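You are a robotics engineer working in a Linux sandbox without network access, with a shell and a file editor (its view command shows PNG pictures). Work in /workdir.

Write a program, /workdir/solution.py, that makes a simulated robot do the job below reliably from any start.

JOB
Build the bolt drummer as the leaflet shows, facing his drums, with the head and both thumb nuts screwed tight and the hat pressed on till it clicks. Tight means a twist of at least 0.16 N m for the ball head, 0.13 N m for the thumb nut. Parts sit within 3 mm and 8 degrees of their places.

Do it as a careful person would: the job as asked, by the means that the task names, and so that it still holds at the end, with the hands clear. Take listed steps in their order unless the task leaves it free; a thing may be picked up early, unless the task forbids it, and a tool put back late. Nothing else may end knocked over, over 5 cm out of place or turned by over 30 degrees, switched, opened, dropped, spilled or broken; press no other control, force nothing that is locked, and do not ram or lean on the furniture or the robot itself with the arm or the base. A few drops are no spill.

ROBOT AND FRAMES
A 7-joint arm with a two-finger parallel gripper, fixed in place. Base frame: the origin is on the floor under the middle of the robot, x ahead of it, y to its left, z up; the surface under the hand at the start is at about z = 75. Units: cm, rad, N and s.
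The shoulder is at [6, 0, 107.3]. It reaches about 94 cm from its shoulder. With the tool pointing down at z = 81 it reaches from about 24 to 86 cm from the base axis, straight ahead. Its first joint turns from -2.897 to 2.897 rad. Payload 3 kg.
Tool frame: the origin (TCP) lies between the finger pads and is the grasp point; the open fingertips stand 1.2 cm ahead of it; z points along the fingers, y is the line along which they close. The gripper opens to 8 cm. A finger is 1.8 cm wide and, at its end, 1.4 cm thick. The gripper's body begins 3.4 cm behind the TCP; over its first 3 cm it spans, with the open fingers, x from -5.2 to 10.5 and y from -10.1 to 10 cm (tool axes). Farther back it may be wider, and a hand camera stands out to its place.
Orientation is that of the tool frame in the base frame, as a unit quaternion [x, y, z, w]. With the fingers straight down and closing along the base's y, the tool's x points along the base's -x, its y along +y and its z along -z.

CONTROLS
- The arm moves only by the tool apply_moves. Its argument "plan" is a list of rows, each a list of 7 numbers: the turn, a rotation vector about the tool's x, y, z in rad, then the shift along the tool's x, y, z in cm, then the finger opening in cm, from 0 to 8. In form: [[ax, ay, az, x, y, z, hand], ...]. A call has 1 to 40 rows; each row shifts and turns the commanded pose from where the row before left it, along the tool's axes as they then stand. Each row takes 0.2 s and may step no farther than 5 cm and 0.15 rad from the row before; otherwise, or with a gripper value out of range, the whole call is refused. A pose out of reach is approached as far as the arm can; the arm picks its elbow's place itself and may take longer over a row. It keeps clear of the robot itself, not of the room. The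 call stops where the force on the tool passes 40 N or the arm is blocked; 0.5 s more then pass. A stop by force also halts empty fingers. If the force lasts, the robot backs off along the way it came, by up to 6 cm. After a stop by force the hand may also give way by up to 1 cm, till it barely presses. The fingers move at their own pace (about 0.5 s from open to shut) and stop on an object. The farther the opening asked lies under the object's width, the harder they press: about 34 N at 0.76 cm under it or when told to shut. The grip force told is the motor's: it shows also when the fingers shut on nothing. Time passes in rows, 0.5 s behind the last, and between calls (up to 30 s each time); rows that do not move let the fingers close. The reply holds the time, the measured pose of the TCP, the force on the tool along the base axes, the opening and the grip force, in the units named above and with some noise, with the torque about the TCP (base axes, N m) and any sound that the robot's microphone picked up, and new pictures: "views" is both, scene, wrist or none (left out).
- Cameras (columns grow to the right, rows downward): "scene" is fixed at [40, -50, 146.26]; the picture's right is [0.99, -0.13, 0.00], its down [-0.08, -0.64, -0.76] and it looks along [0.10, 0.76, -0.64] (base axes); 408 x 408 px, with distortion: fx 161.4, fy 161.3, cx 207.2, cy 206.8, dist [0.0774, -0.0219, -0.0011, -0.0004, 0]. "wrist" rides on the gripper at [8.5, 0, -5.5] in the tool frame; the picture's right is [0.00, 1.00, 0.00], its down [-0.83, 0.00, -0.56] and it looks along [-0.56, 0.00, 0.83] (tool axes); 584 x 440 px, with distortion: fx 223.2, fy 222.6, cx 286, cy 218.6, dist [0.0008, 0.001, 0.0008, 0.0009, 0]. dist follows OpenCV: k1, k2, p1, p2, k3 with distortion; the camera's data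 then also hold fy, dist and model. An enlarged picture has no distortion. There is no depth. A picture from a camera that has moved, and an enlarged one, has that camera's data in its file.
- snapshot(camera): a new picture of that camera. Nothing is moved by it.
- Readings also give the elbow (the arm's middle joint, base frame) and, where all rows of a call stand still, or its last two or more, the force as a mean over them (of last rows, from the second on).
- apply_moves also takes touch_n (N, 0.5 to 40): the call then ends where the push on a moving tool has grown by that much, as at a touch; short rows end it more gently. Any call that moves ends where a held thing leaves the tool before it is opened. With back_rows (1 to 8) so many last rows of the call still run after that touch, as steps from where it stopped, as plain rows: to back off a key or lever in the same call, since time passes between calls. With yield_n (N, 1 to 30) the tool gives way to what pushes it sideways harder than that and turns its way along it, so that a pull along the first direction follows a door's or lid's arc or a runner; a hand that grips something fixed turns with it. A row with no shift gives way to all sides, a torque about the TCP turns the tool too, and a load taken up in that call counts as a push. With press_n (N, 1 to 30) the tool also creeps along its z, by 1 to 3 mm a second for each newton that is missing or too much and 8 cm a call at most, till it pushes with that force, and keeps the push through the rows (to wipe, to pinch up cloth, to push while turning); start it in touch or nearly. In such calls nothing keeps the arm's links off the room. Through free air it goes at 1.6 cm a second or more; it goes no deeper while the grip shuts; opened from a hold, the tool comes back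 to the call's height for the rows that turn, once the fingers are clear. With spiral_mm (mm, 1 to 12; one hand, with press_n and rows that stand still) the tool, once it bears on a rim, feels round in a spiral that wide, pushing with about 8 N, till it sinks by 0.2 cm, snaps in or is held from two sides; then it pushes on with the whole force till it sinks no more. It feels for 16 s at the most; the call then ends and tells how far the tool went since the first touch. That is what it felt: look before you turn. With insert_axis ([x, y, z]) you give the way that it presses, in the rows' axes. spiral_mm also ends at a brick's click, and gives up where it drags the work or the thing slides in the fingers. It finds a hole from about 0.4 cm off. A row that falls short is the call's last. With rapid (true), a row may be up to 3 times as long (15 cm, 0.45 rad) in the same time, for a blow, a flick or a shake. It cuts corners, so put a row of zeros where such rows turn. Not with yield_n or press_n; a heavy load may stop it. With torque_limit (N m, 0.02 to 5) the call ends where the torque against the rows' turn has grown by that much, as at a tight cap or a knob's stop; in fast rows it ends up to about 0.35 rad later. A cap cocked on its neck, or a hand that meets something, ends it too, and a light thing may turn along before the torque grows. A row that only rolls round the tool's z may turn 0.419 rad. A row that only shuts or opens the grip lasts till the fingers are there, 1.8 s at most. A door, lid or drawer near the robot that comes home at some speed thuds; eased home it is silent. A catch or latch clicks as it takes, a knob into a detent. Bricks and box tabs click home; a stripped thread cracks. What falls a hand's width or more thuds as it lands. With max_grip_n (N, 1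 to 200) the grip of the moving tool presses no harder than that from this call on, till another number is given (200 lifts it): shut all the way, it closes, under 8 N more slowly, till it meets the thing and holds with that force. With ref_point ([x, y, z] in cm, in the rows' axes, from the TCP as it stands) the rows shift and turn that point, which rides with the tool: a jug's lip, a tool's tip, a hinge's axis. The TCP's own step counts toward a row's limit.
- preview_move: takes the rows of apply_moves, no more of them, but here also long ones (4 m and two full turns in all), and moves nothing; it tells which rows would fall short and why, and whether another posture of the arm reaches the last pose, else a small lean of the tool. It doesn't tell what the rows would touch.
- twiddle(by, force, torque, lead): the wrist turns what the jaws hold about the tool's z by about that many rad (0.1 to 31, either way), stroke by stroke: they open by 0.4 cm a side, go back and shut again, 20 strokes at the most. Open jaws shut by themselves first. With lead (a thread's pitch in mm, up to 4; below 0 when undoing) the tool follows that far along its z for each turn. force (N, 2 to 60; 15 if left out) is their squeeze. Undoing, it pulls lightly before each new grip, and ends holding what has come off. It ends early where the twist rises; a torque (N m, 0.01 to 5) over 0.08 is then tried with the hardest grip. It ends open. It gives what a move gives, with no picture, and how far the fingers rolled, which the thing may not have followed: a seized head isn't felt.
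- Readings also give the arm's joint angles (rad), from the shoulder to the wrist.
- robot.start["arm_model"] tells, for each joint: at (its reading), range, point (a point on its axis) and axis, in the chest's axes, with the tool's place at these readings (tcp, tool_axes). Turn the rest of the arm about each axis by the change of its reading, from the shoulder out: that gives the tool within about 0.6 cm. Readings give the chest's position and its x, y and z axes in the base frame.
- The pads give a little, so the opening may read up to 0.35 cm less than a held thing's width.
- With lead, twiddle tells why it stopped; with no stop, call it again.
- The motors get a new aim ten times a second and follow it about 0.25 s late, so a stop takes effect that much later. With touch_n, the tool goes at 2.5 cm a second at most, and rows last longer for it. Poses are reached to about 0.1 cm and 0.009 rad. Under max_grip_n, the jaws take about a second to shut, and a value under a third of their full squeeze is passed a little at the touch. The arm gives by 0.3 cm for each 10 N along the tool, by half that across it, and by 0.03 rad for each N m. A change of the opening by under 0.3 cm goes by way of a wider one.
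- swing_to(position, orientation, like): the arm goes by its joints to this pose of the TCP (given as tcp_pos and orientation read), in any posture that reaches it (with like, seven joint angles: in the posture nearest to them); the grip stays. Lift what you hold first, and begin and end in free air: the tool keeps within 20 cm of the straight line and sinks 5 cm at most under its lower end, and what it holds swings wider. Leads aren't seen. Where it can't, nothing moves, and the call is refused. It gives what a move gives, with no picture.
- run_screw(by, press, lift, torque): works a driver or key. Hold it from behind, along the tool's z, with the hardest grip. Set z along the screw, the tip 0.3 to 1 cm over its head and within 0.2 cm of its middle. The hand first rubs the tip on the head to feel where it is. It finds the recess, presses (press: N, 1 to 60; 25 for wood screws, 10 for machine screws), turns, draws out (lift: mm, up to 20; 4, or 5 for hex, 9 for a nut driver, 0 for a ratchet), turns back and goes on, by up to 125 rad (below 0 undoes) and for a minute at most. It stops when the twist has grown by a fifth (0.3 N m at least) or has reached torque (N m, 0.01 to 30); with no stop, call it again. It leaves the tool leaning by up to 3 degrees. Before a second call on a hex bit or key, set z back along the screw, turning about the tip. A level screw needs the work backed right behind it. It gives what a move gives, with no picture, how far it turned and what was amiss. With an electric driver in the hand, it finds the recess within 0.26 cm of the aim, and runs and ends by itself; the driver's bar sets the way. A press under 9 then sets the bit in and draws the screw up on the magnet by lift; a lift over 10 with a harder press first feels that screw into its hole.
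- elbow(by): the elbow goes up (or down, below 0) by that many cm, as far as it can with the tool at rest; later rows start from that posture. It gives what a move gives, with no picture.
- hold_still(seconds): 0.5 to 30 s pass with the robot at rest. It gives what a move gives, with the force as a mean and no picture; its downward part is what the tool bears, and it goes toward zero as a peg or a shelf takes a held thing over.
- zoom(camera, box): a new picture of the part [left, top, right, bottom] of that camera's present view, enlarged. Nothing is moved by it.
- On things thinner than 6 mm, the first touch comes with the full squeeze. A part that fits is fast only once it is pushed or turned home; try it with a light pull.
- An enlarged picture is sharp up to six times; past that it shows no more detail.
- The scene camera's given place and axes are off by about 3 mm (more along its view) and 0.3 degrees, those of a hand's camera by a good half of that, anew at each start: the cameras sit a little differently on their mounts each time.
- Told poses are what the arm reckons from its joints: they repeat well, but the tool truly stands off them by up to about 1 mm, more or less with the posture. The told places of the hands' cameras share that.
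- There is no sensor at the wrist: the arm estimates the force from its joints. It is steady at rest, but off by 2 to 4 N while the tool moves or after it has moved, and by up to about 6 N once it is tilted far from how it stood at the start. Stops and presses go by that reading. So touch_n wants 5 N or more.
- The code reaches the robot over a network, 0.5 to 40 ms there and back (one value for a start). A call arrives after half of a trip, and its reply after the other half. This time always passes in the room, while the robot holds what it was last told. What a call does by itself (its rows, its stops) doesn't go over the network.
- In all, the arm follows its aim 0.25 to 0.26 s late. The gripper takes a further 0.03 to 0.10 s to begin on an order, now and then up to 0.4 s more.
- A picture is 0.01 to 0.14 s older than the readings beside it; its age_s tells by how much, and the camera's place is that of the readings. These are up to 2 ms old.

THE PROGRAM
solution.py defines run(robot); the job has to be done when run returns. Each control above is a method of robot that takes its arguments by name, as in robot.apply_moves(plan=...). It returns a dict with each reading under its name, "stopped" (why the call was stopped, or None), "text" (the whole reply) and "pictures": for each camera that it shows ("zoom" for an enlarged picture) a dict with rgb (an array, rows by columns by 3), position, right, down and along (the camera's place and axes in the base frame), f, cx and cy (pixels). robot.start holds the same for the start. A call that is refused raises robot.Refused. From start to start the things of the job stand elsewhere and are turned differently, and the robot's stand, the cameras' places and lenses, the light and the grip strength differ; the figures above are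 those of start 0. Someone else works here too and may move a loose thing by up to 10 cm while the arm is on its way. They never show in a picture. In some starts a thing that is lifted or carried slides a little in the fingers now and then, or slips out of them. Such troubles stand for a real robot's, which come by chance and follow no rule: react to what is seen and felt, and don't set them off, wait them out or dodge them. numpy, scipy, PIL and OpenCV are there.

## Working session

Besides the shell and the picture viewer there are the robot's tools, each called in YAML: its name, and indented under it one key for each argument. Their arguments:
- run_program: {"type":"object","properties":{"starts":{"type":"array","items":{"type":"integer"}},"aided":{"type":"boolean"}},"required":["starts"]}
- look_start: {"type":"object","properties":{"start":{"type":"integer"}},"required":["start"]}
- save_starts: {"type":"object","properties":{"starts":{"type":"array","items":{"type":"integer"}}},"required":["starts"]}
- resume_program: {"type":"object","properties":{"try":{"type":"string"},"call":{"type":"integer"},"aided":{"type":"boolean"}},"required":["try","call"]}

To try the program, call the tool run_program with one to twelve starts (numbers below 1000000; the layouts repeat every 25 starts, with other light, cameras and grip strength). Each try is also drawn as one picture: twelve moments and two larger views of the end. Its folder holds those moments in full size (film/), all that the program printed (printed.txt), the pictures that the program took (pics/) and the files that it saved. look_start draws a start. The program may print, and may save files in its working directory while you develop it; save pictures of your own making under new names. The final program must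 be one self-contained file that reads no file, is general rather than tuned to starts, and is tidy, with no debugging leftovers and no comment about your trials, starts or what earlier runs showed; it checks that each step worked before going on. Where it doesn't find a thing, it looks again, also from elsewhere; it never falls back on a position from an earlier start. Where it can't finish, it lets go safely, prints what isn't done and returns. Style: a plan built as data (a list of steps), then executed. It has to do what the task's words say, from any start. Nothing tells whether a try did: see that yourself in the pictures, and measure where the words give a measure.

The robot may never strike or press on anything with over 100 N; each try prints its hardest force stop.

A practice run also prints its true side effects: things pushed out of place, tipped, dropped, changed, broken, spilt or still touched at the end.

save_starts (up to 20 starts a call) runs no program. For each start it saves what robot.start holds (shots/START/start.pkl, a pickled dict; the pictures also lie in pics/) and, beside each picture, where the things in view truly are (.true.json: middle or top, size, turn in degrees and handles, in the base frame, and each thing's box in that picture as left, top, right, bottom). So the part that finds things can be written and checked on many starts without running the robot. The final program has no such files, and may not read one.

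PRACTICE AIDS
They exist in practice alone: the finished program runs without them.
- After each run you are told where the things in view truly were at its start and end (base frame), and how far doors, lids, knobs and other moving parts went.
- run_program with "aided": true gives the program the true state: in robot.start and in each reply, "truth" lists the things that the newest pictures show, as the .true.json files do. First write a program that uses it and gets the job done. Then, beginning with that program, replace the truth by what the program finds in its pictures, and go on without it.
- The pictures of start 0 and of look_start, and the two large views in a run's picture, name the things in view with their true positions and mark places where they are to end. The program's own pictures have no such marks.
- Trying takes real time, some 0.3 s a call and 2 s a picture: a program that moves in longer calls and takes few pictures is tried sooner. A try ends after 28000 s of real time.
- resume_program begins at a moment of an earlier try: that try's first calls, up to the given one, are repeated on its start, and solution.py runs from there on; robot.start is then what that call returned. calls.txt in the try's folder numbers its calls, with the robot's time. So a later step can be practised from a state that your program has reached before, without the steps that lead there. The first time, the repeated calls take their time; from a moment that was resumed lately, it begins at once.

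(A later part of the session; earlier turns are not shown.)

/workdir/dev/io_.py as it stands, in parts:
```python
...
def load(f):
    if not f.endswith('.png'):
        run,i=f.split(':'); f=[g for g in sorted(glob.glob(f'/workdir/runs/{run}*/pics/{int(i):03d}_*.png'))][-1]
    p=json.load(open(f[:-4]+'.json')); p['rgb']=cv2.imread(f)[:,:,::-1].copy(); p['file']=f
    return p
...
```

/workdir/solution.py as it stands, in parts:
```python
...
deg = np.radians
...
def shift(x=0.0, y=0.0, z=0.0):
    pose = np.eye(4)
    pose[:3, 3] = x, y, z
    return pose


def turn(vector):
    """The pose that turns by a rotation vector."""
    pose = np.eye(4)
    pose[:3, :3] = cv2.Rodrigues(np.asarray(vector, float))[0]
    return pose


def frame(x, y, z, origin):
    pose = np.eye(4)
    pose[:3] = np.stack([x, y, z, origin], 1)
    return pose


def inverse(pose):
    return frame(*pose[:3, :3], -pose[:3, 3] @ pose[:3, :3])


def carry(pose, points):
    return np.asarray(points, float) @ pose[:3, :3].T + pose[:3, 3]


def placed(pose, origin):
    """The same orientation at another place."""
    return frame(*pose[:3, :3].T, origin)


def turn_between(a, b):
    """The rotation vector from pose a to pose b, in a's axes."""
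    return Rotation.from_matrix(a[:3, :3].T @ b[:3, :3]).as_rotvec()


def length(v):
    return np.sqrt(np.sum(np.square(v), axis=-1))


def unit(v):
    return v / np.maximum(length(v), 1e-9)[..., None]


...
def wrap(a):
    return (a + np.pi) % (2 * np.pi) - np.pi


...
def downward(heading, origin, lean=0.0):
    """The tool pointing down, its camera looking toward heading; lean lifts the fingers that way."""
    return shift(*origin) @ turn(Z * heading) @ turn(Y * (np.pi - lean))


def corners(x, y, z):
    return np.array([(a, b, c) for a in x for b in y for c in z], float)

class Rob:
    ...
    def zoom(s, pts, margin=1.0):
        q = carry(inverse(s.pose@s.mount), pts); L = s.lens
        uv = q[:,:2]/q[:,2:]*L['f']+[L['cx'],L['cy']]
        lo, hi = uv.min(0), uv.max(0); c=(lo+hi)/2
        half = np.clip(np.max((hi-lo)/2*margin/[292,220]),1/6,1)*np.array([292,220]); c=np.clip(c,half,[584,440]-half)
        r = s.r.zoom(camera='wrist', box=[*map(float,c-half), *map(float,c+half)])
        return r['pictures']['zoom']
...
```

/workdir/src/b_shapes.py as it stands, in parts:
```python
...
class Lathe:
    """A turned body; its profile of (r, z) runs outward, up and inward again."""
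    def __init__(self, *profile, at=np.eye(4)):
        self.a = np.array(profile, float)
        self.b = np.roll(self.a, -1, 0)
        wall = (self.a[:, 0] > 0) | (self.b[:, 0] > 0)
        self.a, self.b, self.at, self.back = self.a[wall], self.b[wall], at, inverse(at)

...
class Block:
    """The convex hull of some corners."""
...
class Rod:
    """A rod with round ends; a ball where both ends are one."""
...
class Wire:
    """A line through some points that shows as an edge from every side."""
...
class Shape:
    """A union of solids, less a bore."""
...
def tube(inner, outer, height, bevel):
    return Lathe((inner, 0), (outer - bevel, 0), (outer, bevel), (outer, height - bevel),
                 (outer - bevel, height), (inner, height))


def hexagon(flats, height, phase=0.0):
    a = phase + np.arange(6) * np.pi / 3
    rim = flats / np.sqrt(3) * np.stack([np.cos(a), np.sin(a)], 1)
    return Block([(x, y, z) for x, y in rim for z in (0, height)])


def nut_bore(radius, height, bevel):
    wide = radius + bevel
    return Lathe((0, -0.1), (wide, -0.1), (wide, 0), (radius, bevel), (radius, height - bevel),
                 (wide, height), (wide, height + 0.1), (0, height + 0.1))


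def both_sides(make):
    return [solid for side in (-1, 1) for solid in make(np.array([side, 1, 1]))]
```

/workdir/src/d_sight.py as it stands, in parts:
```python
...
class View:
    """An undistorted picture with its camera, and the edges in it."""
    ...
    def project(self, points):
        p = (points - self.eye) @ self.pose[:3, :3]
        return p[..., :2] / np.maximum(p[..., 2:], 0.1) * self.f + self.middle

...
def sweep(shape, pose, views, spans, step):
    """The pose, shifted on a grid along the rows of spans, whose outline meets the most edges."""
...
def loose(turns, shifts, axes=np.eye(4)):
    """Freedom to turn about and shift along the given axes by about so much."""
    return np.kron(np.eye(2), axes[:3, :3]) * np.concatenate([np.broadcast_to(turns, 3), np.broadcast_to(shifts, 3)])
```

View /workdir/dev/v.png

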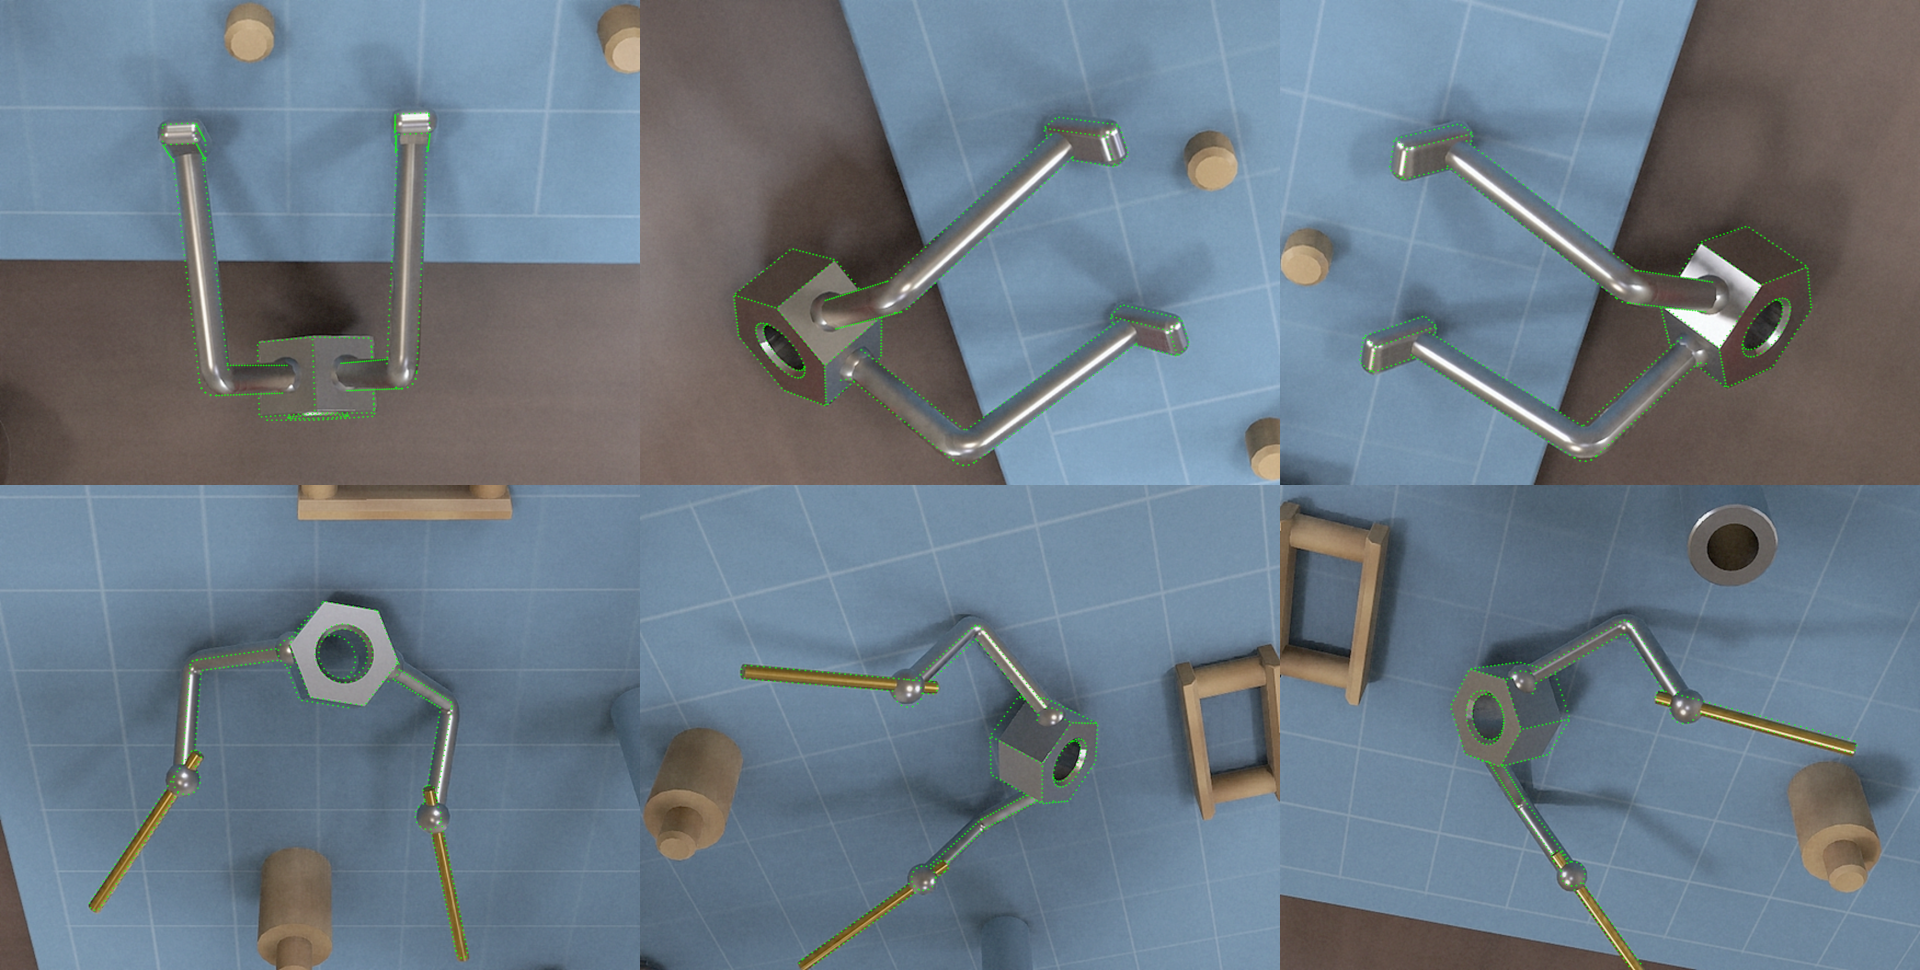

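View /workdir/dev/v2.png

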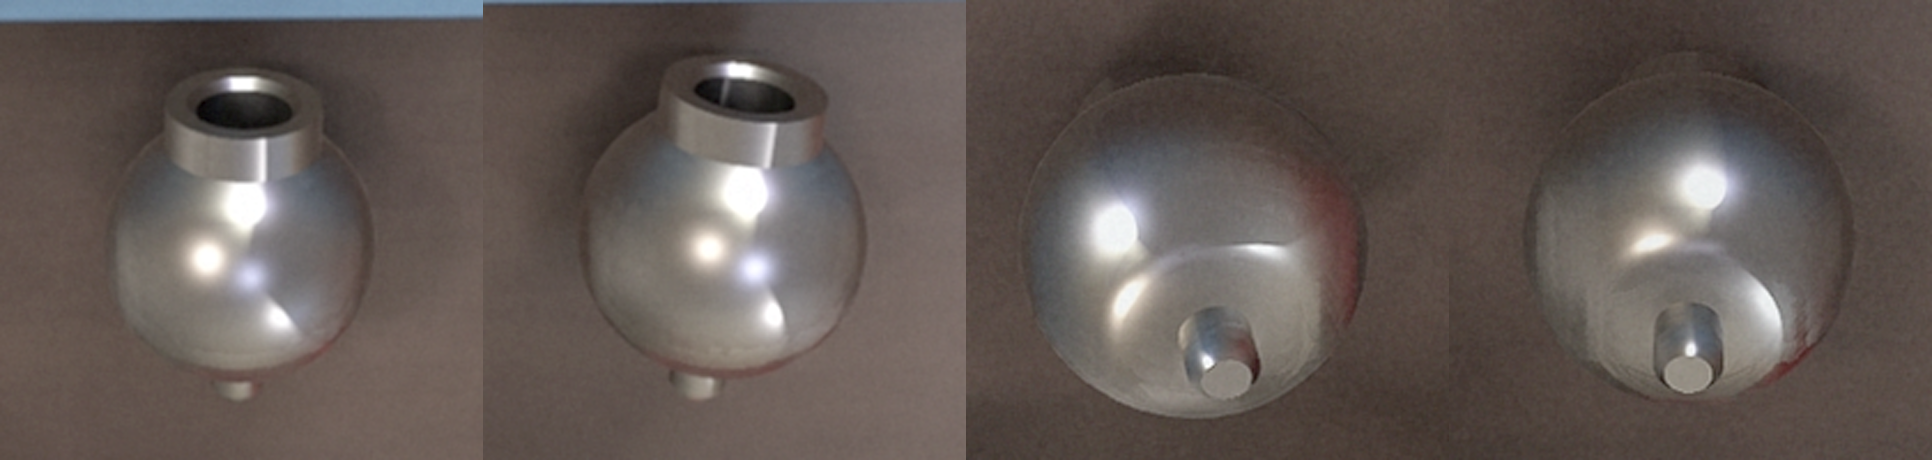

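```bash
cd /workdir
cat > src/c_parts.py <<'E'


# ---------------------------------------------------------------- the kit

def leg(side):
    hip, knee, ankle = (side * p for p in ((0.45, -0.8, 0.65), (1.4, -3.02, 0.8), (1.71, -3.36, -2.55)))
    foot = Block(side * corners((1.44, 1.98), (-4.26, -3.08), (-2.89, -2.55)))
    return [Rod(hip, knee, 0.235), Rod(knee, ankle, 0.235), foot]


def drumming_arm(side):
    shoulder, elbow, hand, butt, tip = (side * p for p in (
        (0.86, -0.08, 0.95), (2.5, -0.48, -0.56), (2.32, -2.63, -0.25), (2.2, -2.17, -0.1), (3.58, -5.14, -1.28)))
    return [Rod(shoulder, elbow, 0.18), Rod(elbow, hand, 0.18), Rod(shoulder, shoulder, 0.26),
            Rod(hand, hand, 0.25), Rod(butt, tip, 0.11)]


def cymbal(radius):
    return Shape(Lathe((0.345, 0.3), (0.7, 0.3), (radius, 0), (radius, 0.15), (0.7, 0.44), (0.345, 0.46)))


SHAPES = {
    "brass sleeve": Shape(tube(0.345, 0.6, 2.5, 0.03)),
    "steel sleeve": Shape(tube(0.345, 0.6, 4.6, 0.03)),
    "tall sleeve": Shape(tube(0.345, 0.6, 6.6, 0.03)),
    "coil spring": Shape(tube(0.45, 0.685, 3.0, 0.07)),
    "felt washer": Shape(tube(0.345, 0.7, 0.8, 0)),
    "wide washer": Shape(tube(0.44, 1.5, 0.25, 0)),
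    "thumb nut": Shape(Lathe((0.335, 0), (0.84, 0), (0.89, 0.15), (0.89, 0.95), (0.84, 1.1), (0.335, 1.1))),
    "long nut": Shape(hexagon(1.7, 3.0), bore=nut_bore(0.44, 3.0, 0.08)),
    "ball bearing": Shape(tube(0.85, 2.0, 1.2, 0.06), tube(1.2, 1.6, 1.2, 0)),
    "copper drum": Shape(Lathe((0, 0), (1.33, 0), (1.33, 1.4), (1.39, 1.4), (1.39, 1.6), (0, 1.6))),
    "six-sided drum": Shape(hexagon(2.7, 1.4), Lathe((0, 1), (1.31, 1), (1.31, 1.6), (0, 1.6))),
    "small cymbal": cymbal(1.7),
    "large cymbal": cymbal(2.4),
    "leg nut": Shape(hexagon(1.9, 1.2, deg(30)), *both_sides(leg), bore=nut_bore(0.44, 1.2, 0.08)),
    "arm nut": Shape(hexagon(1.7, 1.4), *both_sides(drumming_arm), bore=nut_bore(0.44, 1.4, 0.08)),
    "ball head": Shape(Rod((0, 0, 1.5), (0, 0, 1.5), 1.25), Lathe((0.42, 0), (0.7, 0), (0.7, 1), (0.42, 1)),
                       Lathe((0, 2), (0.25, 2), (0.25, 2.85), (0.17, 3.05), (0, 3.05))),
    "hat": Shape(Lathe((0, 0), (1.5, 0), (1.5, 0.16), (0.805, 0.16), (0.805, 1.06), (0.705, 1.16), (0, 1.16))),
}


# ---------------------------------------------------------------- the work board
# Its frame has the board's middle as origin, x to the right and y away from the plinth's front.

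DESK, BOARD, PLATE = 75.0, 75.6, 76.6


def post(x, y, radius, top):
    """A steel post with a threaded tip."""
    neck = top - 2 * radius - 0.58
    return Lathe((0, PLATE), (radius - 0.015, PLATE), (radius - 0.015, neck), (radius, neck), (radius, top - radius / 2),
                 (radius - 0.1, top), (0, top), at=shift(x, y))


def cradle(side):
    wall = [(x, 0.7 + side[0] * y, z) for x in (-1.8, 1.8)
            for y, z in ((0.66, PLATE), (0.94, PLATE), (0.94, 77.43), (0.78, 77.43), (0.66, 77.25))]
    roller = Lathe((0, -0.2), (0.3, -0.2), (0.3, 1.6), (0, 1.6), at=shift(side[0] * 1.43, 0, 76.93) @ turn(-X * deg(90)))
    pin = Lathe((0, PLATE), (0.285, PLATE), (0.285, 80.08), (0.195, 80.2), (0, 80.2), at=shift(side[0] * 4.2, 3))
    return [Block(wall), roller, pin]


PLINTH = Shape(Block(np.vstack([corners((-10, 10), (-1, 11), (BOARD, PLATE - 0.08)),
                                corners((-9.92, 9.92), (-0.92, 10.92), (PLATE,))])),
               post(0, 8.8, 0.4, 86.6), post(-8.21, 6.6, 0.3, 83.46), post(8.21, 6.6, 0.3, 84.49), *both_sides(cradle))


# ---------------------------------------------------------------- the hand, in the tool's frame

def pad_edges(opening):
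    """The edges of the finger pads that the wrist camera sees."""
    lines = [[(0.9, 0.953, 0.7), (0.9, 0.949, -0.6)], [(0.9, 1.35, -0.706), (0.9, 1.0, -0.706)],
             [(0.8, 0.811, -0.712), (-0.8, 0.811, -0.712)], [(-0.86, 0.75, -0.671), (-0.86, 0.1, -0.671)],
             [(0.765, 0.1, 0.96), (0.765, 1.3, 0.96)]]
    return Shape(*[Wire(*(line + Y * opening / 2) * (1, side, 1)) for line in lines for side in (-1, 1)])


def fingers(opening):
    finger = np.vstack([corners((-0.9, 0.9), (0, 1.4), (1.2,)), corners((-0.92, 0.92), (0, 1.5), (-0.7,)),
                        corners((-1.1, 1.1), (0.3, 2.8), (-3.4,))])
    return [Block((finger + Y * opening / 2) * (1, side, 1)) for side in (-1, 1)]
E
sed -i 's/side \* p for p in/side * np.array(p) for p in/' src/c_parts.py
python3 - <<'E'
s=open('/workdir/src/b_shapes.py').read()
s=s.replace('''    return Lathe((inner, 0), (outer - bevel, 0), (outer, bevel), (outer, height - bevel),
                 (outer - bevel, height), (inner, height))''','''    return Lathe((inner, 0), (outer - bevel, 0), (outer, bevel), (outer, height - bevel),
                 (outer - bevel, height), (inner, height))''').replace('''        wall = (self.a[:, 0] > 0) | (self.b[:, 0] > 0)
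''','''        wall = ((self.a[:, 0] > 0) | (self.b[:, 0] > 0)) & (length(self.b - self.a) > 0)
''')
open('/workdir/src/b_shapes.py','w').write(s)
E
cat > src/f_arm.py <<'E'


# ---------------------------------------------------------------- the arm

class Arm:
    """Moves the tool and takes pictures with its camera."""

    def __init__(self, robot):
        self.robot, self.reading = robot, dict(robot.start)
        self.lens = robot.start["pictures"]["wrist"]
        self.mount, self.correction = inverse(self.tool) @ View(self.lens).pose, np.eye(4)
        self.opening = 8.0

    def call(self, control, **arguments):
        reply = getattr(self.robot, control)(**arguments)
        self.reading.update(reply)
        return reply

    @property
    def tool(self):
        return frame(*Rotation.from_quat(self.reading["orientation"]).as_matrix().T, self.reading["tcp_pos"])

    @property
    def width(self):
        return self.reading["grip_width"]

    def rows(self, start, end, pace):
        """A straight way from one pose to another."""
        way, rotation = end[:3, 3] - start[:3, 3], turn_between(start, end)
        count = int(max(1, np.ceil(length(way) / pace), np.ceil(length(rotation) / 0.14)))
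        return [[*rotation / count, *way @ (start @ turn(rotation * i / count))[:3, :3] / count, self.opening]
                for i in range(count)]

    def run_rows(self, rows, **options):
        """Tells whether all rows ran without a stop."""
        for first in range(0, len(rows), 40):
            if self.call("apply_moves", plan=np.array(rows[first:first + 40]).tolist(), **options)["stopped"]:
                return False
        return True

    def rest(self, count=1):
        return [[0.0] * 6 + [self.opening]] * count

    def move(self, *poses, pace=4.5, **options):
        poses = [self.tool, *poses]
        rows = [row for a, b in zip(poses, poses[1:]) for row in self.rows(a, b, pace)]
        return self.run_rows(rows + self.rest(), **options)

    def grip(self, opening, force=None):
        self.opening = float(np.clip(opening, 0, 8))
        self.run_rows(self.rest(2), **({"max_grip_n": force} if force else {}))

    def look(self, points):
        """An enlarged picture that holds these points."""
        camera = View(self.lens)
        camera.pose = self.tool @ self.mount @ self.correction
        pixels, whole = camera.project(points), camera.size / 2
        low, high = np.clip(pixels.min(0), 0, 2 * whole), np.clip(pixels.max(0), 0, 2 * whole)
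        half = np.clip(((high - low) / 2 / whole).max(), 1 / 6, 1) * whole
        middle = np.clip((low + high) / 2, half, 2 * whole - half)
        reply = self.robot.zoom(camera="wrist", box=np.concatenate([middle - half, middle + half]).tolist())
        return View(reply["pictures"]["zoom"], self.correction)

    def calibrate(self):
        """Finds how the wrist camera truly sits, from where it sees the open fingers."""
        self.correction = np.eye(4)
        tool, pads = self.tool, pad_edges(self.width)
        views = [self.look(carry(tool, [(0.3, side * (self.width / 2 + 0.5), -0.2)])) for side in (-1, 1)]
        camera = views[0].pose
        seen = sweep(pads, tool, views, camera[:3, :3].T * [[0.6], [0.6], [0.9]], 0.08)
        seen, support = fit(pads, seen, views, loose(0.002, 0.25, camera), 0.1, pivot=camera[:3, 3])
        self.correction = inverse(camera) @ tool @ inverse(seen) @ camera
        return support > 0.5
E
cat > dev/build.py <<'E'
"""python3 dev/build.py [extra.py ...] : src/*.py (+extras) -> solution.py"""
import glob,sys
s=''.join(open(f).read() for f in sorted(glob.glob('/workdir/src/*.py')))
for f in sys.argv[1:]: s+='\n\n'+open(f).read()
open('/workdir/solution.py','w').write(s); compile(s,'s','exec'); print(len(s.splitlines()),'lines')
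E
cat > dev/exp1.py <<'E'
import pickle
np.set_printoptions(precision=3,suppress=True,linewidth=150)
def around(p,r): return p+corners((-r,r),(-r,r),(-r*.6,r*.6))
def run(robot):
    a=Arm(robot); B=shift(49.115,25.07,0.06)@turn(Z*deg(-45.06)); H=deg(45)
    a.move(downward(H,carry(B,[-14,-10,100]))); print(a.calibrate(),a.correction[:3,3])
    def up(z=95): a.move(placed(a.tool,a.tool[:3,3]*[1,1,0]+Z*z))
    def goto(T,z=95): a.move(placed(a.tool,a.tool[:3,3]*[1,1,0]+Z*z),placed(T,T[:3,3]*[1,1,0]+Z*z),T)
    def err(T): return (a.tool[:3,3]-T[:3,3]).round(2),turn_between(T,a.tool).round(3)
    def pick(name,po,gz,w,h=H,G=None,hexa=False):
        sh=SHAPES[name]
        T=downward(h,carry(po,[0,0,gz])) if G is None else po@G
        a.opening=min(8,w+1.4)
        goto(T@shift(-7,0,-7)); v1=a.look(around(carry(po,sh.centre),sh.radius))
        a.move(shift(0,0,6)@T); v2=a.look(around(carry(po,sh.centre),sh.radius))
        if hexa:
            po=max((fit(sh,po@turn(Z*deg(k)),[v1,v2],loose((.01,.01,.1),.1),.15) for k in range(0,60,10)),key=lambda r:r[1])[0]
        po0=po; po=sweep(sh,po,[v1,v2],np.array([X,Y])*.8,.08); po,s=fit(sh,po,[v1,v2],loose((.01,.01,.05),.15),.15)
        print('PICK',name,'moved',po[:3,3]-po0[:3,3],round(s,2))
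        if hexa:
            y=np.arctan2(po[1,0],po[0,0]); h=h+(y-h+deg(30))%deg(60)-deg(30)
        T=downward(h,carry(po,[0,0,gz])) if G is None else po@G
        a.move(shift(0,0,3)@T); e=err(shift(0,0,3)@T); ok=a.move(T,touch_n=7); print(' err',e,err(T),ok)
        a.grip(0,force=20); print(' width',a.width,a.reading['gripper_force'],a.reading['ft_force'])
        return inverse(a.tool)@po
    def aim(name,held,seat,tip,free=True):
        sh=SHAPES[name]; nonlocal B
        def target():
            S=B@seat
            if free:
                T=S@inverse(held); k=np.arctan2(-T[1,0],-T[0,0]); S=S@turn(Z*wrap(H-k)) 
            return S@inverse(held)
        T=target(); lift=tip+2.0-seat[2,3]; tp=carry(B,[seat[0,3],seat[1,3],tip])
        goto(shift(0,0,lift+2)@T@shift(-7,0,0)); v1=a.look(around(tp,2.5))
        a.move(shift(0,0,lift)@T); v2=a.look(np.vstack([around(tp,1.5),carry(a.tool@held,sh.skin)]))
        cov=[(Shape(*fingers(a.width)),a.tool)]
        po,s=fit(sh,a.tool@held,[v2],loose((.02,.05,.02),(.1,.03,.1),a.tool),.2,cov); h2=inverse(a.tool)@po
        print(' held shift',h2[:3,3]-held[:3,3],turn_between(held,h2),round(s,2)); held=h2
        B2,s=fit(PLINTH,B,[v1,v2],loose(.001,.1),.15,cov+[(sh,po)],pivot=tp); print(' plinth',carry(B2@inverse(B),tp)-tp,round(s,2)); B=B2
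        T=target(); a.move(shift(0,0,lift-1.5)@T); print(' err',err(shift(0,0,lift-1.5)@T))
        return T
    def put(name,held,seat,tip,low=0,free=True):
        T=aim(name,held,seat,tip,free)
        T=shift(0,0,max(0.05,low-T[2,3]))@T
        ok=a.move(T,touch_n=7); print(' in',ok,a.reading['stopped'],err(T),a.reading['ft_force'],a.width)
        a.grip(a.width+1.0); up(93); v=a.look(around(carry(B,seat[:3,3]),4))
        po,s=fit(SHAPES[name],B@seat,[v],loose((.02,.02,.05),(.02,.02,.2)),.3); print(' seat',(inverse(B)@po)[:3,3],round(s,2),a.reading['clock'])
    def screw(name,held,seat,tip,lead,tq):
        T=aim(name,held,seat,tip)
        ok=a.move(T,touch_n=6); print(' in',ok,a.reading['stopped'],err(T),a.reading['ft_force'],a.width); a.look(around(a.tool[:3,3],2))
        return T
    up_=lambda x,y,z: shift(x,y,z+.06)
    put('brass sleeve',pick('brass sleeve',up_(31.02,17.86,75),2.2,1.2),shift(-4.2,3,76.6),80.2)
    put('long nut',pick('long nut',up_(41.96,57.1,75),2.6,1.7,hexa=True),shift(0,8.8,76.6),86.6,low=83.7)
    put('wide washer',pick('wide washer',up_(66.78,21.54,76.83),.5,3),shift(0,8.8,79.6),86.6,low=83.7)
    put('copper drum',pick('copper drum',up_(40.88,18.59,75.6),1.45,2.8),shift(-4.2,3,79.1),80.2)
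    LEG=np.array(LEGP); ARM=np.array(ARMP)
    def vertical(po,c,flip=1):
        y=unit(po[:3,0]*flip); z=unit(-Z+y*y[2]); return inverse(po)@frame(np.cross(y,z),y,z,carry(po,c)+Z*.45)
    G=vertical(LEG,[0,0,.6],-1); put('leg nut',pick('leg nut',LEG,0,1.9,G=G),shift(0,8.8,79.85),86.6,low=84.3,free=False)
    put('tall sleeve',pick('tall sleeve',up_(35.69,42.05,75.6),6.0,1.2),shift(8.21,6.6,76.6),84.5)
    put('steel sleeve',pick('steel sleeve',up_(61.1,8.14,75.6),4.3,1.2),shift(-8.21,6.6,76.6),83.5,low=83.7)
    put('coil spring',pick('coil spring',up_(68.24,14.13,75.6),2.7,1.4),shift(0,8.8,81.05),86.6,low=83.7)
    put('small cymbal',pick('small cymbal',up_(29.27,46.32,76.72),.5,3.4),shift(-8.21,6.6,80.9),83.5,low=83.7)
    print('joints',a.reading['joint angles'])
    pickle.dump(B,open('B.pkl','wb'))
E
python3 - <<'E'
import pickle,numpy as np
l=pickle.load(open('/tmp/leg.pkl','rb'))[1]; r=pickle.load(open('/tmp/arm.pkl','rb'))[1]
print(l.round(3),r.round(3))
open('/workdir/dev/exp1_c.py','w').write(f'LEGP={l.round(5).tolist()}\nARMP={r.round(5).tolist()}\n')
E
python3 dev/build.py dev/exp1_c.py dev/exp1.py
```

```text
[[ 7.4900e-01  4.8500e-01  4.5200e-01  4.9497e+01]
 [-6.6300e-01  5.5000e-01  5.0800e-01  4.7419e+01]
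 [-3.0000e-03 -6.8000e-01  7.3300e-01  7.5829e+01]
 [ 0.0000e+00  0.0000e+00  0.0000e+00  1.0000e+00]] [[-5.4000e-01 -5.9000e-01 -6.0100e-01  6.4320e+01]
 [ 8.4200e-01 -3.8100e-01 -3.8200e-01  2.5670e+00]
 [-3.0000e-03 -7.1200e-01  7.0200e-01  7.6133e+01]
 [ 0.0000e+00  0.0000e+00  0.0000e+00  1.0000e+00]]
686 lines
```

```bash
cd /workdir && sed -i 's/T@shift(-7,0,-7)/T@shift(-6,0,-10)/' dev/exp1.py && python3 dev/build.py dev/exp1_c.py dev/exp1.py
```

```text
686 lines
```

run_program:
  starts: [1]

```text
start 1: the program ran to its end; ended at 169 s after 147 calls; force stops 1, the hardest at 40 N; side effects: none; picture: runs/014_start1/film.png
truly, at the start (base frame, cm): long nut middle [41.9, 57.1, 76.5], turned 117.0 degrees; leg nut middle [48.4, 46.1, 76.2], turned -41.0 degrees; coil spring middle [68.3, 14.1, 77.1], turned 100.0 degrees; arm nut middle [65.8, 3.5, 77.6], turned 123.0 degrees; steel sleeve middle [61.2, 8.1, 77.9], turned -45.0 degrees; small cymbal middle [29.3, 46.3, 76.9], turned -45.0 degrees; felt washer middle [38.9, 25.5, 76.8], turned -45.0 degrees; tall sleeve middle [35.7, 42.1, 78.9], turned -45.0 degrees; large cymbal middle [24.7, 38.9, 76.9], turned -45.0 degrees; brass sleeve middle [31.1, 17.9, 76.2], turned 49.0 degrees; brass sleeve middle [54.0, -5.4, 76.2], turned -165.0 degrees; copper drum middle [40.9, 18.6, 76.4], turned 76.0 degrees; six-sided drum middle [28.4, 28.1, 76.4], turned 0.0 degrees; ball bearing middle [35.6, 11.4, 77.0], turned -111.0 degrees; ball head middle [55.8, 44.3, 76.5], turned 19.0 degrees; steel hat middle [43.6, 10.5, 76.2], turned 50.0 degrees
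truly, at the end (base frame, cm): long nut middle [55.3, 31.3, 78.1], turned 135.0 degrees; wide washer middle [55.4, 31.3, 79.8], turned -45.0 degrees; leg nut middle [54.3, 30.3, 79.0], turned -45.0 degrees; coil spring middle [55.3, 31.3, 82.6], turned 100.0 degrees; arm nut middle [65.8, 3.5, 77.6], turned 123.0 degrees; steel sleeve middle [48.0, 35.6, 78.9], turned -46.0 degrees; small cymbal middle [48.0, 35.6, 81.1], turned -46.0 degrees; felt washer middle [38.9, 25.5, 76.8], turned -45.0 degrees; small cymbal middle [75.7, 12.7, 76.9], turned -45.0 degrees; tall sleeve middle [59.6, 23.9, 79.9], turned -45.0 degrees; large cymbal middle [24.7, 38.9, 76.9], turned -45.0 degrees; brass sleeve middle [48.3, 30.2, 77.8], turned 48.0 degrees; copper drum middle [48.7, 13.8, 76.4], turned 72.0 degrees; six-sided drum middle [28.3, 28.1, 76.4], turned 0.0 degrees; ball bearing middle [35.6, 11.4, 77.0], turned -111.0 degrees; ball head middle [55.8, 44.3, 76.5], turned 19.0 degrees
e
 width 1.88 18.3 [-0.9, -0.2, -0.2]
 held shift [-0.078  0.03   0.   ] [ 0.016 -0.005 -0.   ] 0.39
 plinth [-0.048  0.011 -0.05 ] 0.54
 err (array([0.03, 0.03, 0.  ]), array([ 0.   , -0.005, -0.007]))
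 in True None (array([0.02, 0.03, 0.  ]), array([-0.   ,  0.004, -0.005])) [1.4, 0.1, 2.0] 1.88
 seat [ 0.047  8.774 79.962] 0.36 94.9
PICK tall sleeve moved [-0.065 -0.034  0.12 ] 0.85
 err (array([ 0.04, -0.01, -0.05]), array([ 0.003, -0.001, -0.   ])) (array([ 0.02, -0.03,  0.07]), array([ 0.003, -0.003, -0.002])) True
 width 1.15 15.9 [-1.7, 0.7, 1.7]
 held shift [-0.056  0.009  0.041] [0.004 0.    0.   ] 0.75
 plinth [ 0.005 -0.005  0.06 ] 0.56
 err (array([ 0.01,  0.06, -0.02]), array([ 0.002, -0.005,  0.004]))
 in True None (array([ 0.  , -0.03,  0.02]), array([0.002, 0.004, 0.004])) [-0.1, 2.4, -0.1] 1.15
 seat [ 8.237  6.592 76.567] 0.46 115.0
PICK steel sleeve moved [ 0.004 -0.049  0.09 ] 0.53
 err (array([ 0.01,  0.09, -0.09]), array([ 0.001, -0.002,  0.006])) (array([ 0.  , -0.05,  0.11]), array([ 0.001, -0.002, -0.003])) True
 width 1.15 15.8 [-0.3, -1.3, -0.2]
 held shift [ 0.003 -0.003  0.013] [0.    0.006 0.   ] 0.79
 plinth [-0.005 -0.016  0.039] 0.62
 err (array([0.06, 0.03, 0.04]), array([ 0.004, -0.003, -0.003]))
 in True None (array([-0.03,  0.03,  0.03]), array([-0.001, -0.001, -0.002])) [0.6, 0.9, 2.4] 1.15
 seat [-8.213  6.598 76.62 ] 0.65 133.1
PICK coil spring moved [ 0.038 -0.016 -0.043] 0.44
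 err (array([ 0.07,  0.04, -0.05]), array([ 0.002, -0.004, -0.003])) (array([-0.  ,  0.02,  0.01]), array([ 0.002, -0.004, -0.003])) True
 width 1.35 17.9 [0.6, 0.1, 0.3]
 held shift [ 0.033  0.002 -0.011] [-0.003  0.011 -0.   ] 0.4
 plinth [ 0.009 -0.001 -0.014] 0.43
 err (array([ 0.04, -0.05, -0.07]), array([0.001, 0.002, 0.001]))
 in True None (array([0.02, 0.04, 0.04]), array([0.001, 0.002, 0.001])) [0.6, -0.8, 1.2] 1.35
 seat [-0.023  8.803 81.09 ] 0.49 152.0
PICK small cymbal moved [ 0.017 -0.047  0.025] 0.67
 err (array([-0.02, -0.04,  0.01]), array([ 0.   , -0.006,  0.008])) (array([-0.03,  0.1 , -0.01]), array([-0.006, -0.   , -0.   ])) True
 width 3.31 18.2 [-0.2, 0.1, 1.7]
 held shift [ 0.01   0.117 -0.014] [ 0.01   0.007 -0.   ] 0.56
 plinth [ 0.    -0.    -0.004] 0.55
 err (array([ 0.04, -0.02, -0.09]), array([-0.002, -0.003, -0.003]))
 in True None (array([-0.08,  0.04,  0.02]), array([ 0.007, -0.003, -0.003])) [-0.2, -1.4, 1.4] 3.31
 seat [-8.198  6.608 80.961] 0.55 169.1
joints [0.705, 0.197, 0.0, 2.21, -0.021, 0.735, -0.068]
```

```bash
cd /workdir && head -32 runs/014_start1/printed.txt; ls runs/014_start1/pics | wc -l; sed -n 1,30p runs/014_start1/calls.txt | cut -c1-200; grep -n -i "stop" runs/014_start1/calls.txt | cut -c1-250
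```

```text
True [ 0.165 -0.182 -0.471]
PICK brass sleeve moved [ 0.012 -0.013  0.06 ] 0.64
 err (array([ 0.11, -0.06, -0.04]), array([-0.001,  0.002, -0.003])) (array([0.04, 0.  , 0.04]), array([-0.001,  0.002,  0.006])) True
 width 1.12 17.5 [0.3, -0.7, -0.2]
 held shift [0.012 0.057 0.004] [-0.003  0.006 -0.   ] 0.74
 plinth [-0.027 -0.002  0.029] 0.68
 err (array([0.03, 0.05, 0.02]), array([ 0.005,  0.004, -0.003]))
 in True None (array([ 0.01,  0.01, -0.01]), array([-0.002, -0.003, -0.003])) [-0.1, -0.1, 0.8] 1.12
 seat [-4.204  2.999 76.582] 0.67 21.2
PICK long nut moved [-0.001 -0.001  0.002] 0.7
 err (array([0.09, 0.03, 0.09]), array([-0.001,  0.004, -0.002])) (array([-0.02, -0.02, -0.05]), array([ 0.001, -0.004,  0.004])) True
 width 1.68 18.2 [-0.5, -1.3, 0.7]
 held shift [-0.067  0.03   0.093] [0.002 0.002 0.007] 0.71
 plinth [-0.02   0.023  0.038] 0.68
 err (array([ 0.01, -0.09, -0.03]), array([-0.005, -0.002, -0.003]))
 in True None (array([-0.03,  0.01, -0.03]), array([ 0.003, -0.001, -0.003])) [-1.6, -1.8, 0.3] 1.68
 seat [-0.003  8.803 76.583] 0.14 41.3
PICK wide washer moved [-0.023 -0.008  0.053] 0.69
 err (array([-0.02,  0.03, -0.1 ]), array([0.005, 0.004, 0.004])) (array([0.04, 0.06, 0.04]), array([-0.004,  0.   , -0.003])) True
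 width 2.91 18.1 [-1.2, 2.2, -0.2]
 held shift [-0.075  0.034  0.008] [0.023 0.004 0.   ] 0.56
 plinth [ 0.019 -0.008 -0.05 ] 0.59
 err (array([0.04, 0.01, 0.  ]), array([ 0.001, -0.003, -0.   ]))
 in True None (array([ 0.01, -0.03, -0.01]), array([ 0.001, -0.003, -0.   ])) [0.0, 0.8, 1.3] 2.91
 seat [-0.002  8.796 79.555] 0.57 58.5
PICK copper drum moved [ 0.03   0.032 -0.12 ] 0.25
 err (array([ 0.01, -0.04, -0.05]), array([-0.002,  0.004, -0.   ])) (array([-0.02,  0.02,  0.09]), array([-0.002,  0.004, -0.   ])) True
 width 0.01 0.1 [-0.1, 1.4, -0.9]
 held shift [ 0.004 -0.     0.002] [-0.001  0.     0.   ] 0.01
 plinth [ 0.013 -0.017  0.002] 0.56
 err (array([0.04, 0.  , 0.05]), array([ 0.002,  0.002, -0.   ]))
 in False stopped in row 1: the force on the tool passed its limit at 40 N (the readings are from after the stop); the commanded pose is now the measured one (array([ 0.  , -0.02,  0.78]), array([ 0.001,  0.003, -0.   ])) [-0.1, 1.7, 0.1] 0.01
98
1 1.9 s apply_moves
2 1.9 s zoom
3 1.9 s zoom
4 4.1 s apply_moves
5 4.1 s zoom
6 5.2 s apply_moves
7 5.2 s zoom
8 6.2 s apply_moves
9 8.1 s apply_moves
10 9.8 s apply_moves
11 13.7 s apply_moves
12 13.7 s zoom
13 14.8 s apply_moves
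14 14.8 s zoom
15 16.3 s apply_moves
16 18.6 s apply_moves
17 19.8 s apply_moves
18 21.2 s apply_moves
19 21.2 s zoom
20 24.0 s apply_moves
21 24.0 s zoom
22 25.1 s apply_moves
23 25.1 s zoom
24 26.9 s apply_moves
25 28.9 s apply_moves
26 30.4 s apply_moves
27 33.5 s apply_moves
28 33.5 s zoom
29 34.6 s apply_moves
30 34.6 s zoom
```

View /workdir/runs/014_start1/film.png

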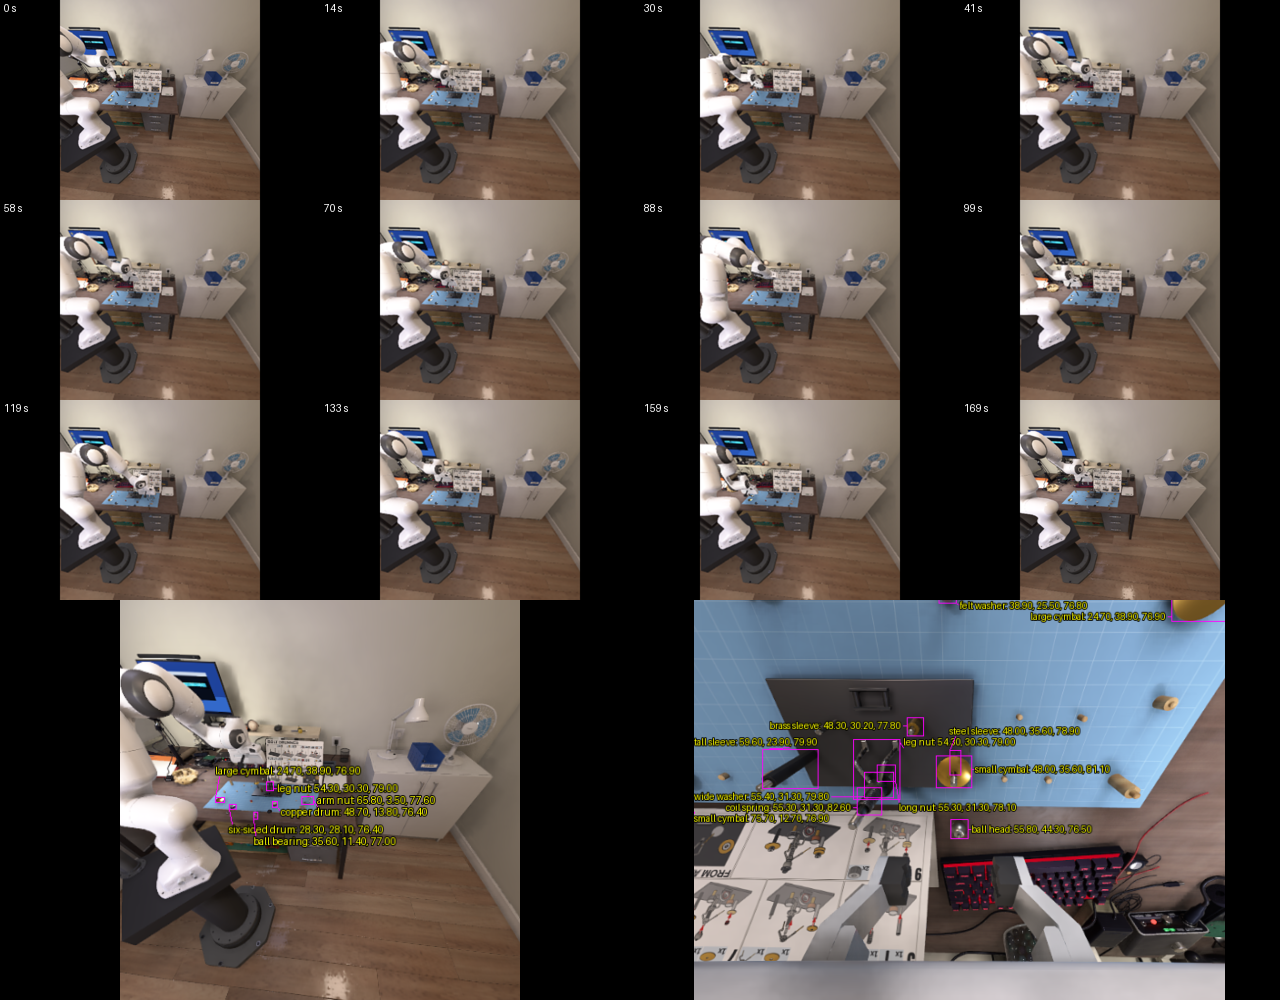

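```bash
cd /workdir && tail -3 runs/014_start1/calls.txt && python3 - <<'E'
s=open('src/f_arm.py').read()
s=s.replace('''        self.lens = robot.start["pictures"]["wrist"]
''','''        self.lens = self.call("snapshot", camera="wrist")["pictures"]["wrist"]
''')
open('src/f_arm.py','w').write(s)
s=open('dev/exp1.py').read()
a=s.index("    put('brass sleeve'")
s=s[:a]+'''    ARM=np.array(ARMP)@shift(0,0,-.06)
    y=unit(-ARM[:3,0]); z=unit(-Z+y*y[2]); G=inverse(ARM)@frame(np.cross(y,z),y,z,carry(ARM,[0,-.55,-.55])*[1,1,0]+Z*76.95)
    a.move(placed(a.tool,a.tool[:3,3]*[1,1,0]+Z*96))
    held=pick('arm nut',ARM,0,5.4,G=G)
    put('arm nut',held,shift(0,8.8,84.05),86.6,free=False)
    screw('ball head',pick('ball head',up_(55.74,44.28,75),2.05,2.5),shift(0,8.8,85.45),86.6,1.25,.2)
    for i in range(4):
        r=a.call('twiddle',by=[1.5,6,31,31][i],force=15,lead=1.25,torque=0.22); print(r['text'][:900]); print([k for k in r]) if i==0 else 0
        a.look(around(a.tool[:3,3],3))
'''
s=s.replace("a.move(downward(H,carry(B,[-14,-10,100])))","a.move(downward(H,carry(B,[-14,-10,100])))").replace("ok=a.move(T,touch_n=6)","ok=a.move(T,touch_n=6,pace=.12)")
open('dev/exp2.py','w').write(s)
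E
python3 dev/build.py dev/exp1_c.py dev/exp2.py
```

```text
145 167.8 s apply_moves
146 169.1 s apply_moves
147 169.1 s zoom
681 lines
```

resume_program:
  try: "014_start1"
  call: 146

```text
start 1: the program ran to its end; ended at 221 s after 43 calls; force stops 1, the hardest at 40 N; side effects: none; picture: runs/015_start1/film.png
truly, at the start (base frame, cm): long nut middle [41.9, 57.1, 76.5], turned 117.0 degrees; leg nut middle [48.4, 46.1, 76.2], turned -41.0 degrees; coil spring middle [68.3, 14.1, 77.1], turned 100.0 degrees; arm nut middle [65.8, 3.5, 77.6], turned 123.0 degrees; steel sleeve middle [61.2, 8.1, 77.9], turned -45.0 degrees; small cymbal middle [29.3, 46.3, 76.9], turned -45.0 degrees; felt washer middle [38.9, 25.5, 76.8], turned -45.0 degrees; tall sleeve middle [35.7, 42.1, 78.9], turned -45.0 degrees; large cymbal middle [24.7, 38.9, 76.9], turned -45.0 degrees; brass sleeve middle [31.1, 17.9, 76.2], turned 49.0 degrees; brass sleeve middle [54.0, -5.4, 76.2], turned -165.0 degrees; copper drum middle [40.9, 18.6, 76.4], turned 76.0 degrees; six-sided drum middle [28.4, 28.1, 76.4], turned 0.0 degrees; ball bearing middle [35.6, 11.4, 77.0], turned -111.0 degrees; ball head middle [55.8, 44.3, 76.5], turned 19.0 degrees; steel hat middle [43.6, 10.5, 76.2], turned 50.0 degrees
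truly, at the end (base frame, cm): long nut middle [55.3, 31.3, 78.1], turned 135.0 degrees; wide washer middle [55.4, 31.3, 79.8], turned -45.0 degrees; leg nut middle [54.3, 30.2, 79.0], turned -45.0 degrees; coil spring middle [55.3, 31.3, 82.6], turned 100.0 degrees; arm nut middle [53.9, 29.6, 83.7], turned -41.0 degrees; steel sleeve middle [48.0, 35.6, 78.9], turned -46.0 degrees; small cymbal middle [48.0, 35.6, 81.1], turned -46.0 degrees; small cymbal middle [75.7, 12.7, 76.9], turned -45.0 degrees; tall sleeve middle [59.6, 23.9, 79.9], turned -45.0 degrees; large cymbal middle [24.7, 38.9, 76.9], turned -45.0 degrees; brass sleeve middle [48.3, 30.2, 77.8], turned 48.0 degrees; copper drum middle [48.7, 13.8, 76.4], turned 72.0 degrees; six-sided drum middle [28.3, 28.1, 76.4], turned 0.0 degrees; ball bearing middle [35.6, 11.4, 77.0], turned -111.0 degrees; ball head middle [55.8, 44.3, 76.5], turned 19.0 degrees; steel plinth middle [52.7, 28.6, 81.1], turned -45.0 degrees

 err (array([ 2.23,  2.25, -1.48]), array([ 0.005, -0.028,  0.   ]))
 in True None (array([-0.12, -0.02, -0.07]), array([ 0.009, -0.003, -0.003])) [1.5, 1.2, 1.1] 0.0
clock: 215.2
tcp_pos: [55.35, 21.87, 104.99]
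orientation: [-0.368, 0.882, 0.115, 0.269]
ft_force: [0.9, 0.7, 1.4]
mean force: [1.05, 0.78, 1.33]
ft_torque: [-0.24, 0.2, 0.12]
grip_width: 0.0
gripper_force: 21.4
joint angles: [2.395, -0.386, -1.874, 1.901, 2.876, -0.567, -3.358]
elbow: [21.8, -3.91, 135.6]
chest position: [-0.01, 0.01, 107.3]
chest axes: [[1.0, 0.0, 0.0], [0.0, 1.0, 0.0], [0.0, 0.0, 1.0]]
stops so far: 1, the hardest at 40 N
fingers rolled: 0.0
strokes: 0
stopped: the jaws are shut, and hold nothing
['stopped', 'text', 'clock', 'tcp_pos', 'orientation', 'ft_force', 'mean force', 'ft_torque', 'grip_width', 'gripper_force', 'joint angles', 'elbow', 'chest position', 'chest axes', 'stops so far', 'fingers rolled', 'strokes', 'pictures']
clock: 217.2
tcp_pos: [55.35, 21.87, 104.99]
orientation: [-0.368, 0.882, 0.115, 0.269]
ft_force: [1.3, 0.8, 0.9]
mean force: [1.34, 0.81, 1.18]
ft_torque: [-0.24, 0.23, 0.15]
grip_width: 0.0
gripper_force: 22.4
joint angles: [2.395, -0.386, -1.874, 1.901, 2.876, -0.567, -3.358]
elbow: [21.8, -3.91, 135.6]
chest position: [-0.01, 0.01, 107.3]
chest axes: [[1.0, 0.0, 0.0], [0.0, 1.0, 0.0], [0.0, 0.0, 1.0]]
stops so far: 1, the hardest at 40 N
fingers rolled: 0.0
strokes: 0
stopped: the jaws are shut, and hold nothing
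clock: 219.2
tcp_pos: [55.22, 21.85, 105.01]
orientation: [-0.368, 0.882, 0.115, 0.269]
ft_force: [0.1, -0.4, -0.4]
mean force: [0.26, -0.49, 0.06]
ft_torque: [-0.04, 0.11, 0.16]
grip_width: 0.0
gripper_force: 22.2
joint angles: [2.386, -0.384, -1.868, 1.906, 2.876, -0.565, -3.358]
elbow: [21.6, -3.91, 135.7]
chest position: [-0.01, 0.01, 107.3]
chest axes: [[1.0, 0.0, 0.0], [0.0, 1.0, 0.0], [0.0, 0.0, 1.0]]
stops so far: 1, the hardest at 40 N
fingers rolled: 0.0
strokes: 0
stopped: the jaws are shut, and hold nothing
clock: 221.2
tcp_pos: [55.22, 21.85, 105.01]
orientation: [-0.368, 0.882, 0.115, 0.269]
ft_force: [0.4, 0.1, -0.6]
mean force: [0.16, -0.02, -0.29]
ft_torque: [-0.06, 0.15, 0.17]
grip_width: 0.0
gripper_force: 22.2
joint angles: [2.386, -0.384, -1.868, 1.906, 2.876, -0.565, -3.358]
elbow: [21.6, -3.91, 135.7]
chest position: [-0.01, 0.01, 107.3]
chest axes: [[1.0, 0.0, 0.0], [0.0, 1.0, 0.0], [0.0, 0.0, 1.0]]
stops so far: 1, the hardest at 40 N
fingers rolled: 0.0
strokes: 0
stopped: the jaws are shut, and hold nothing
```

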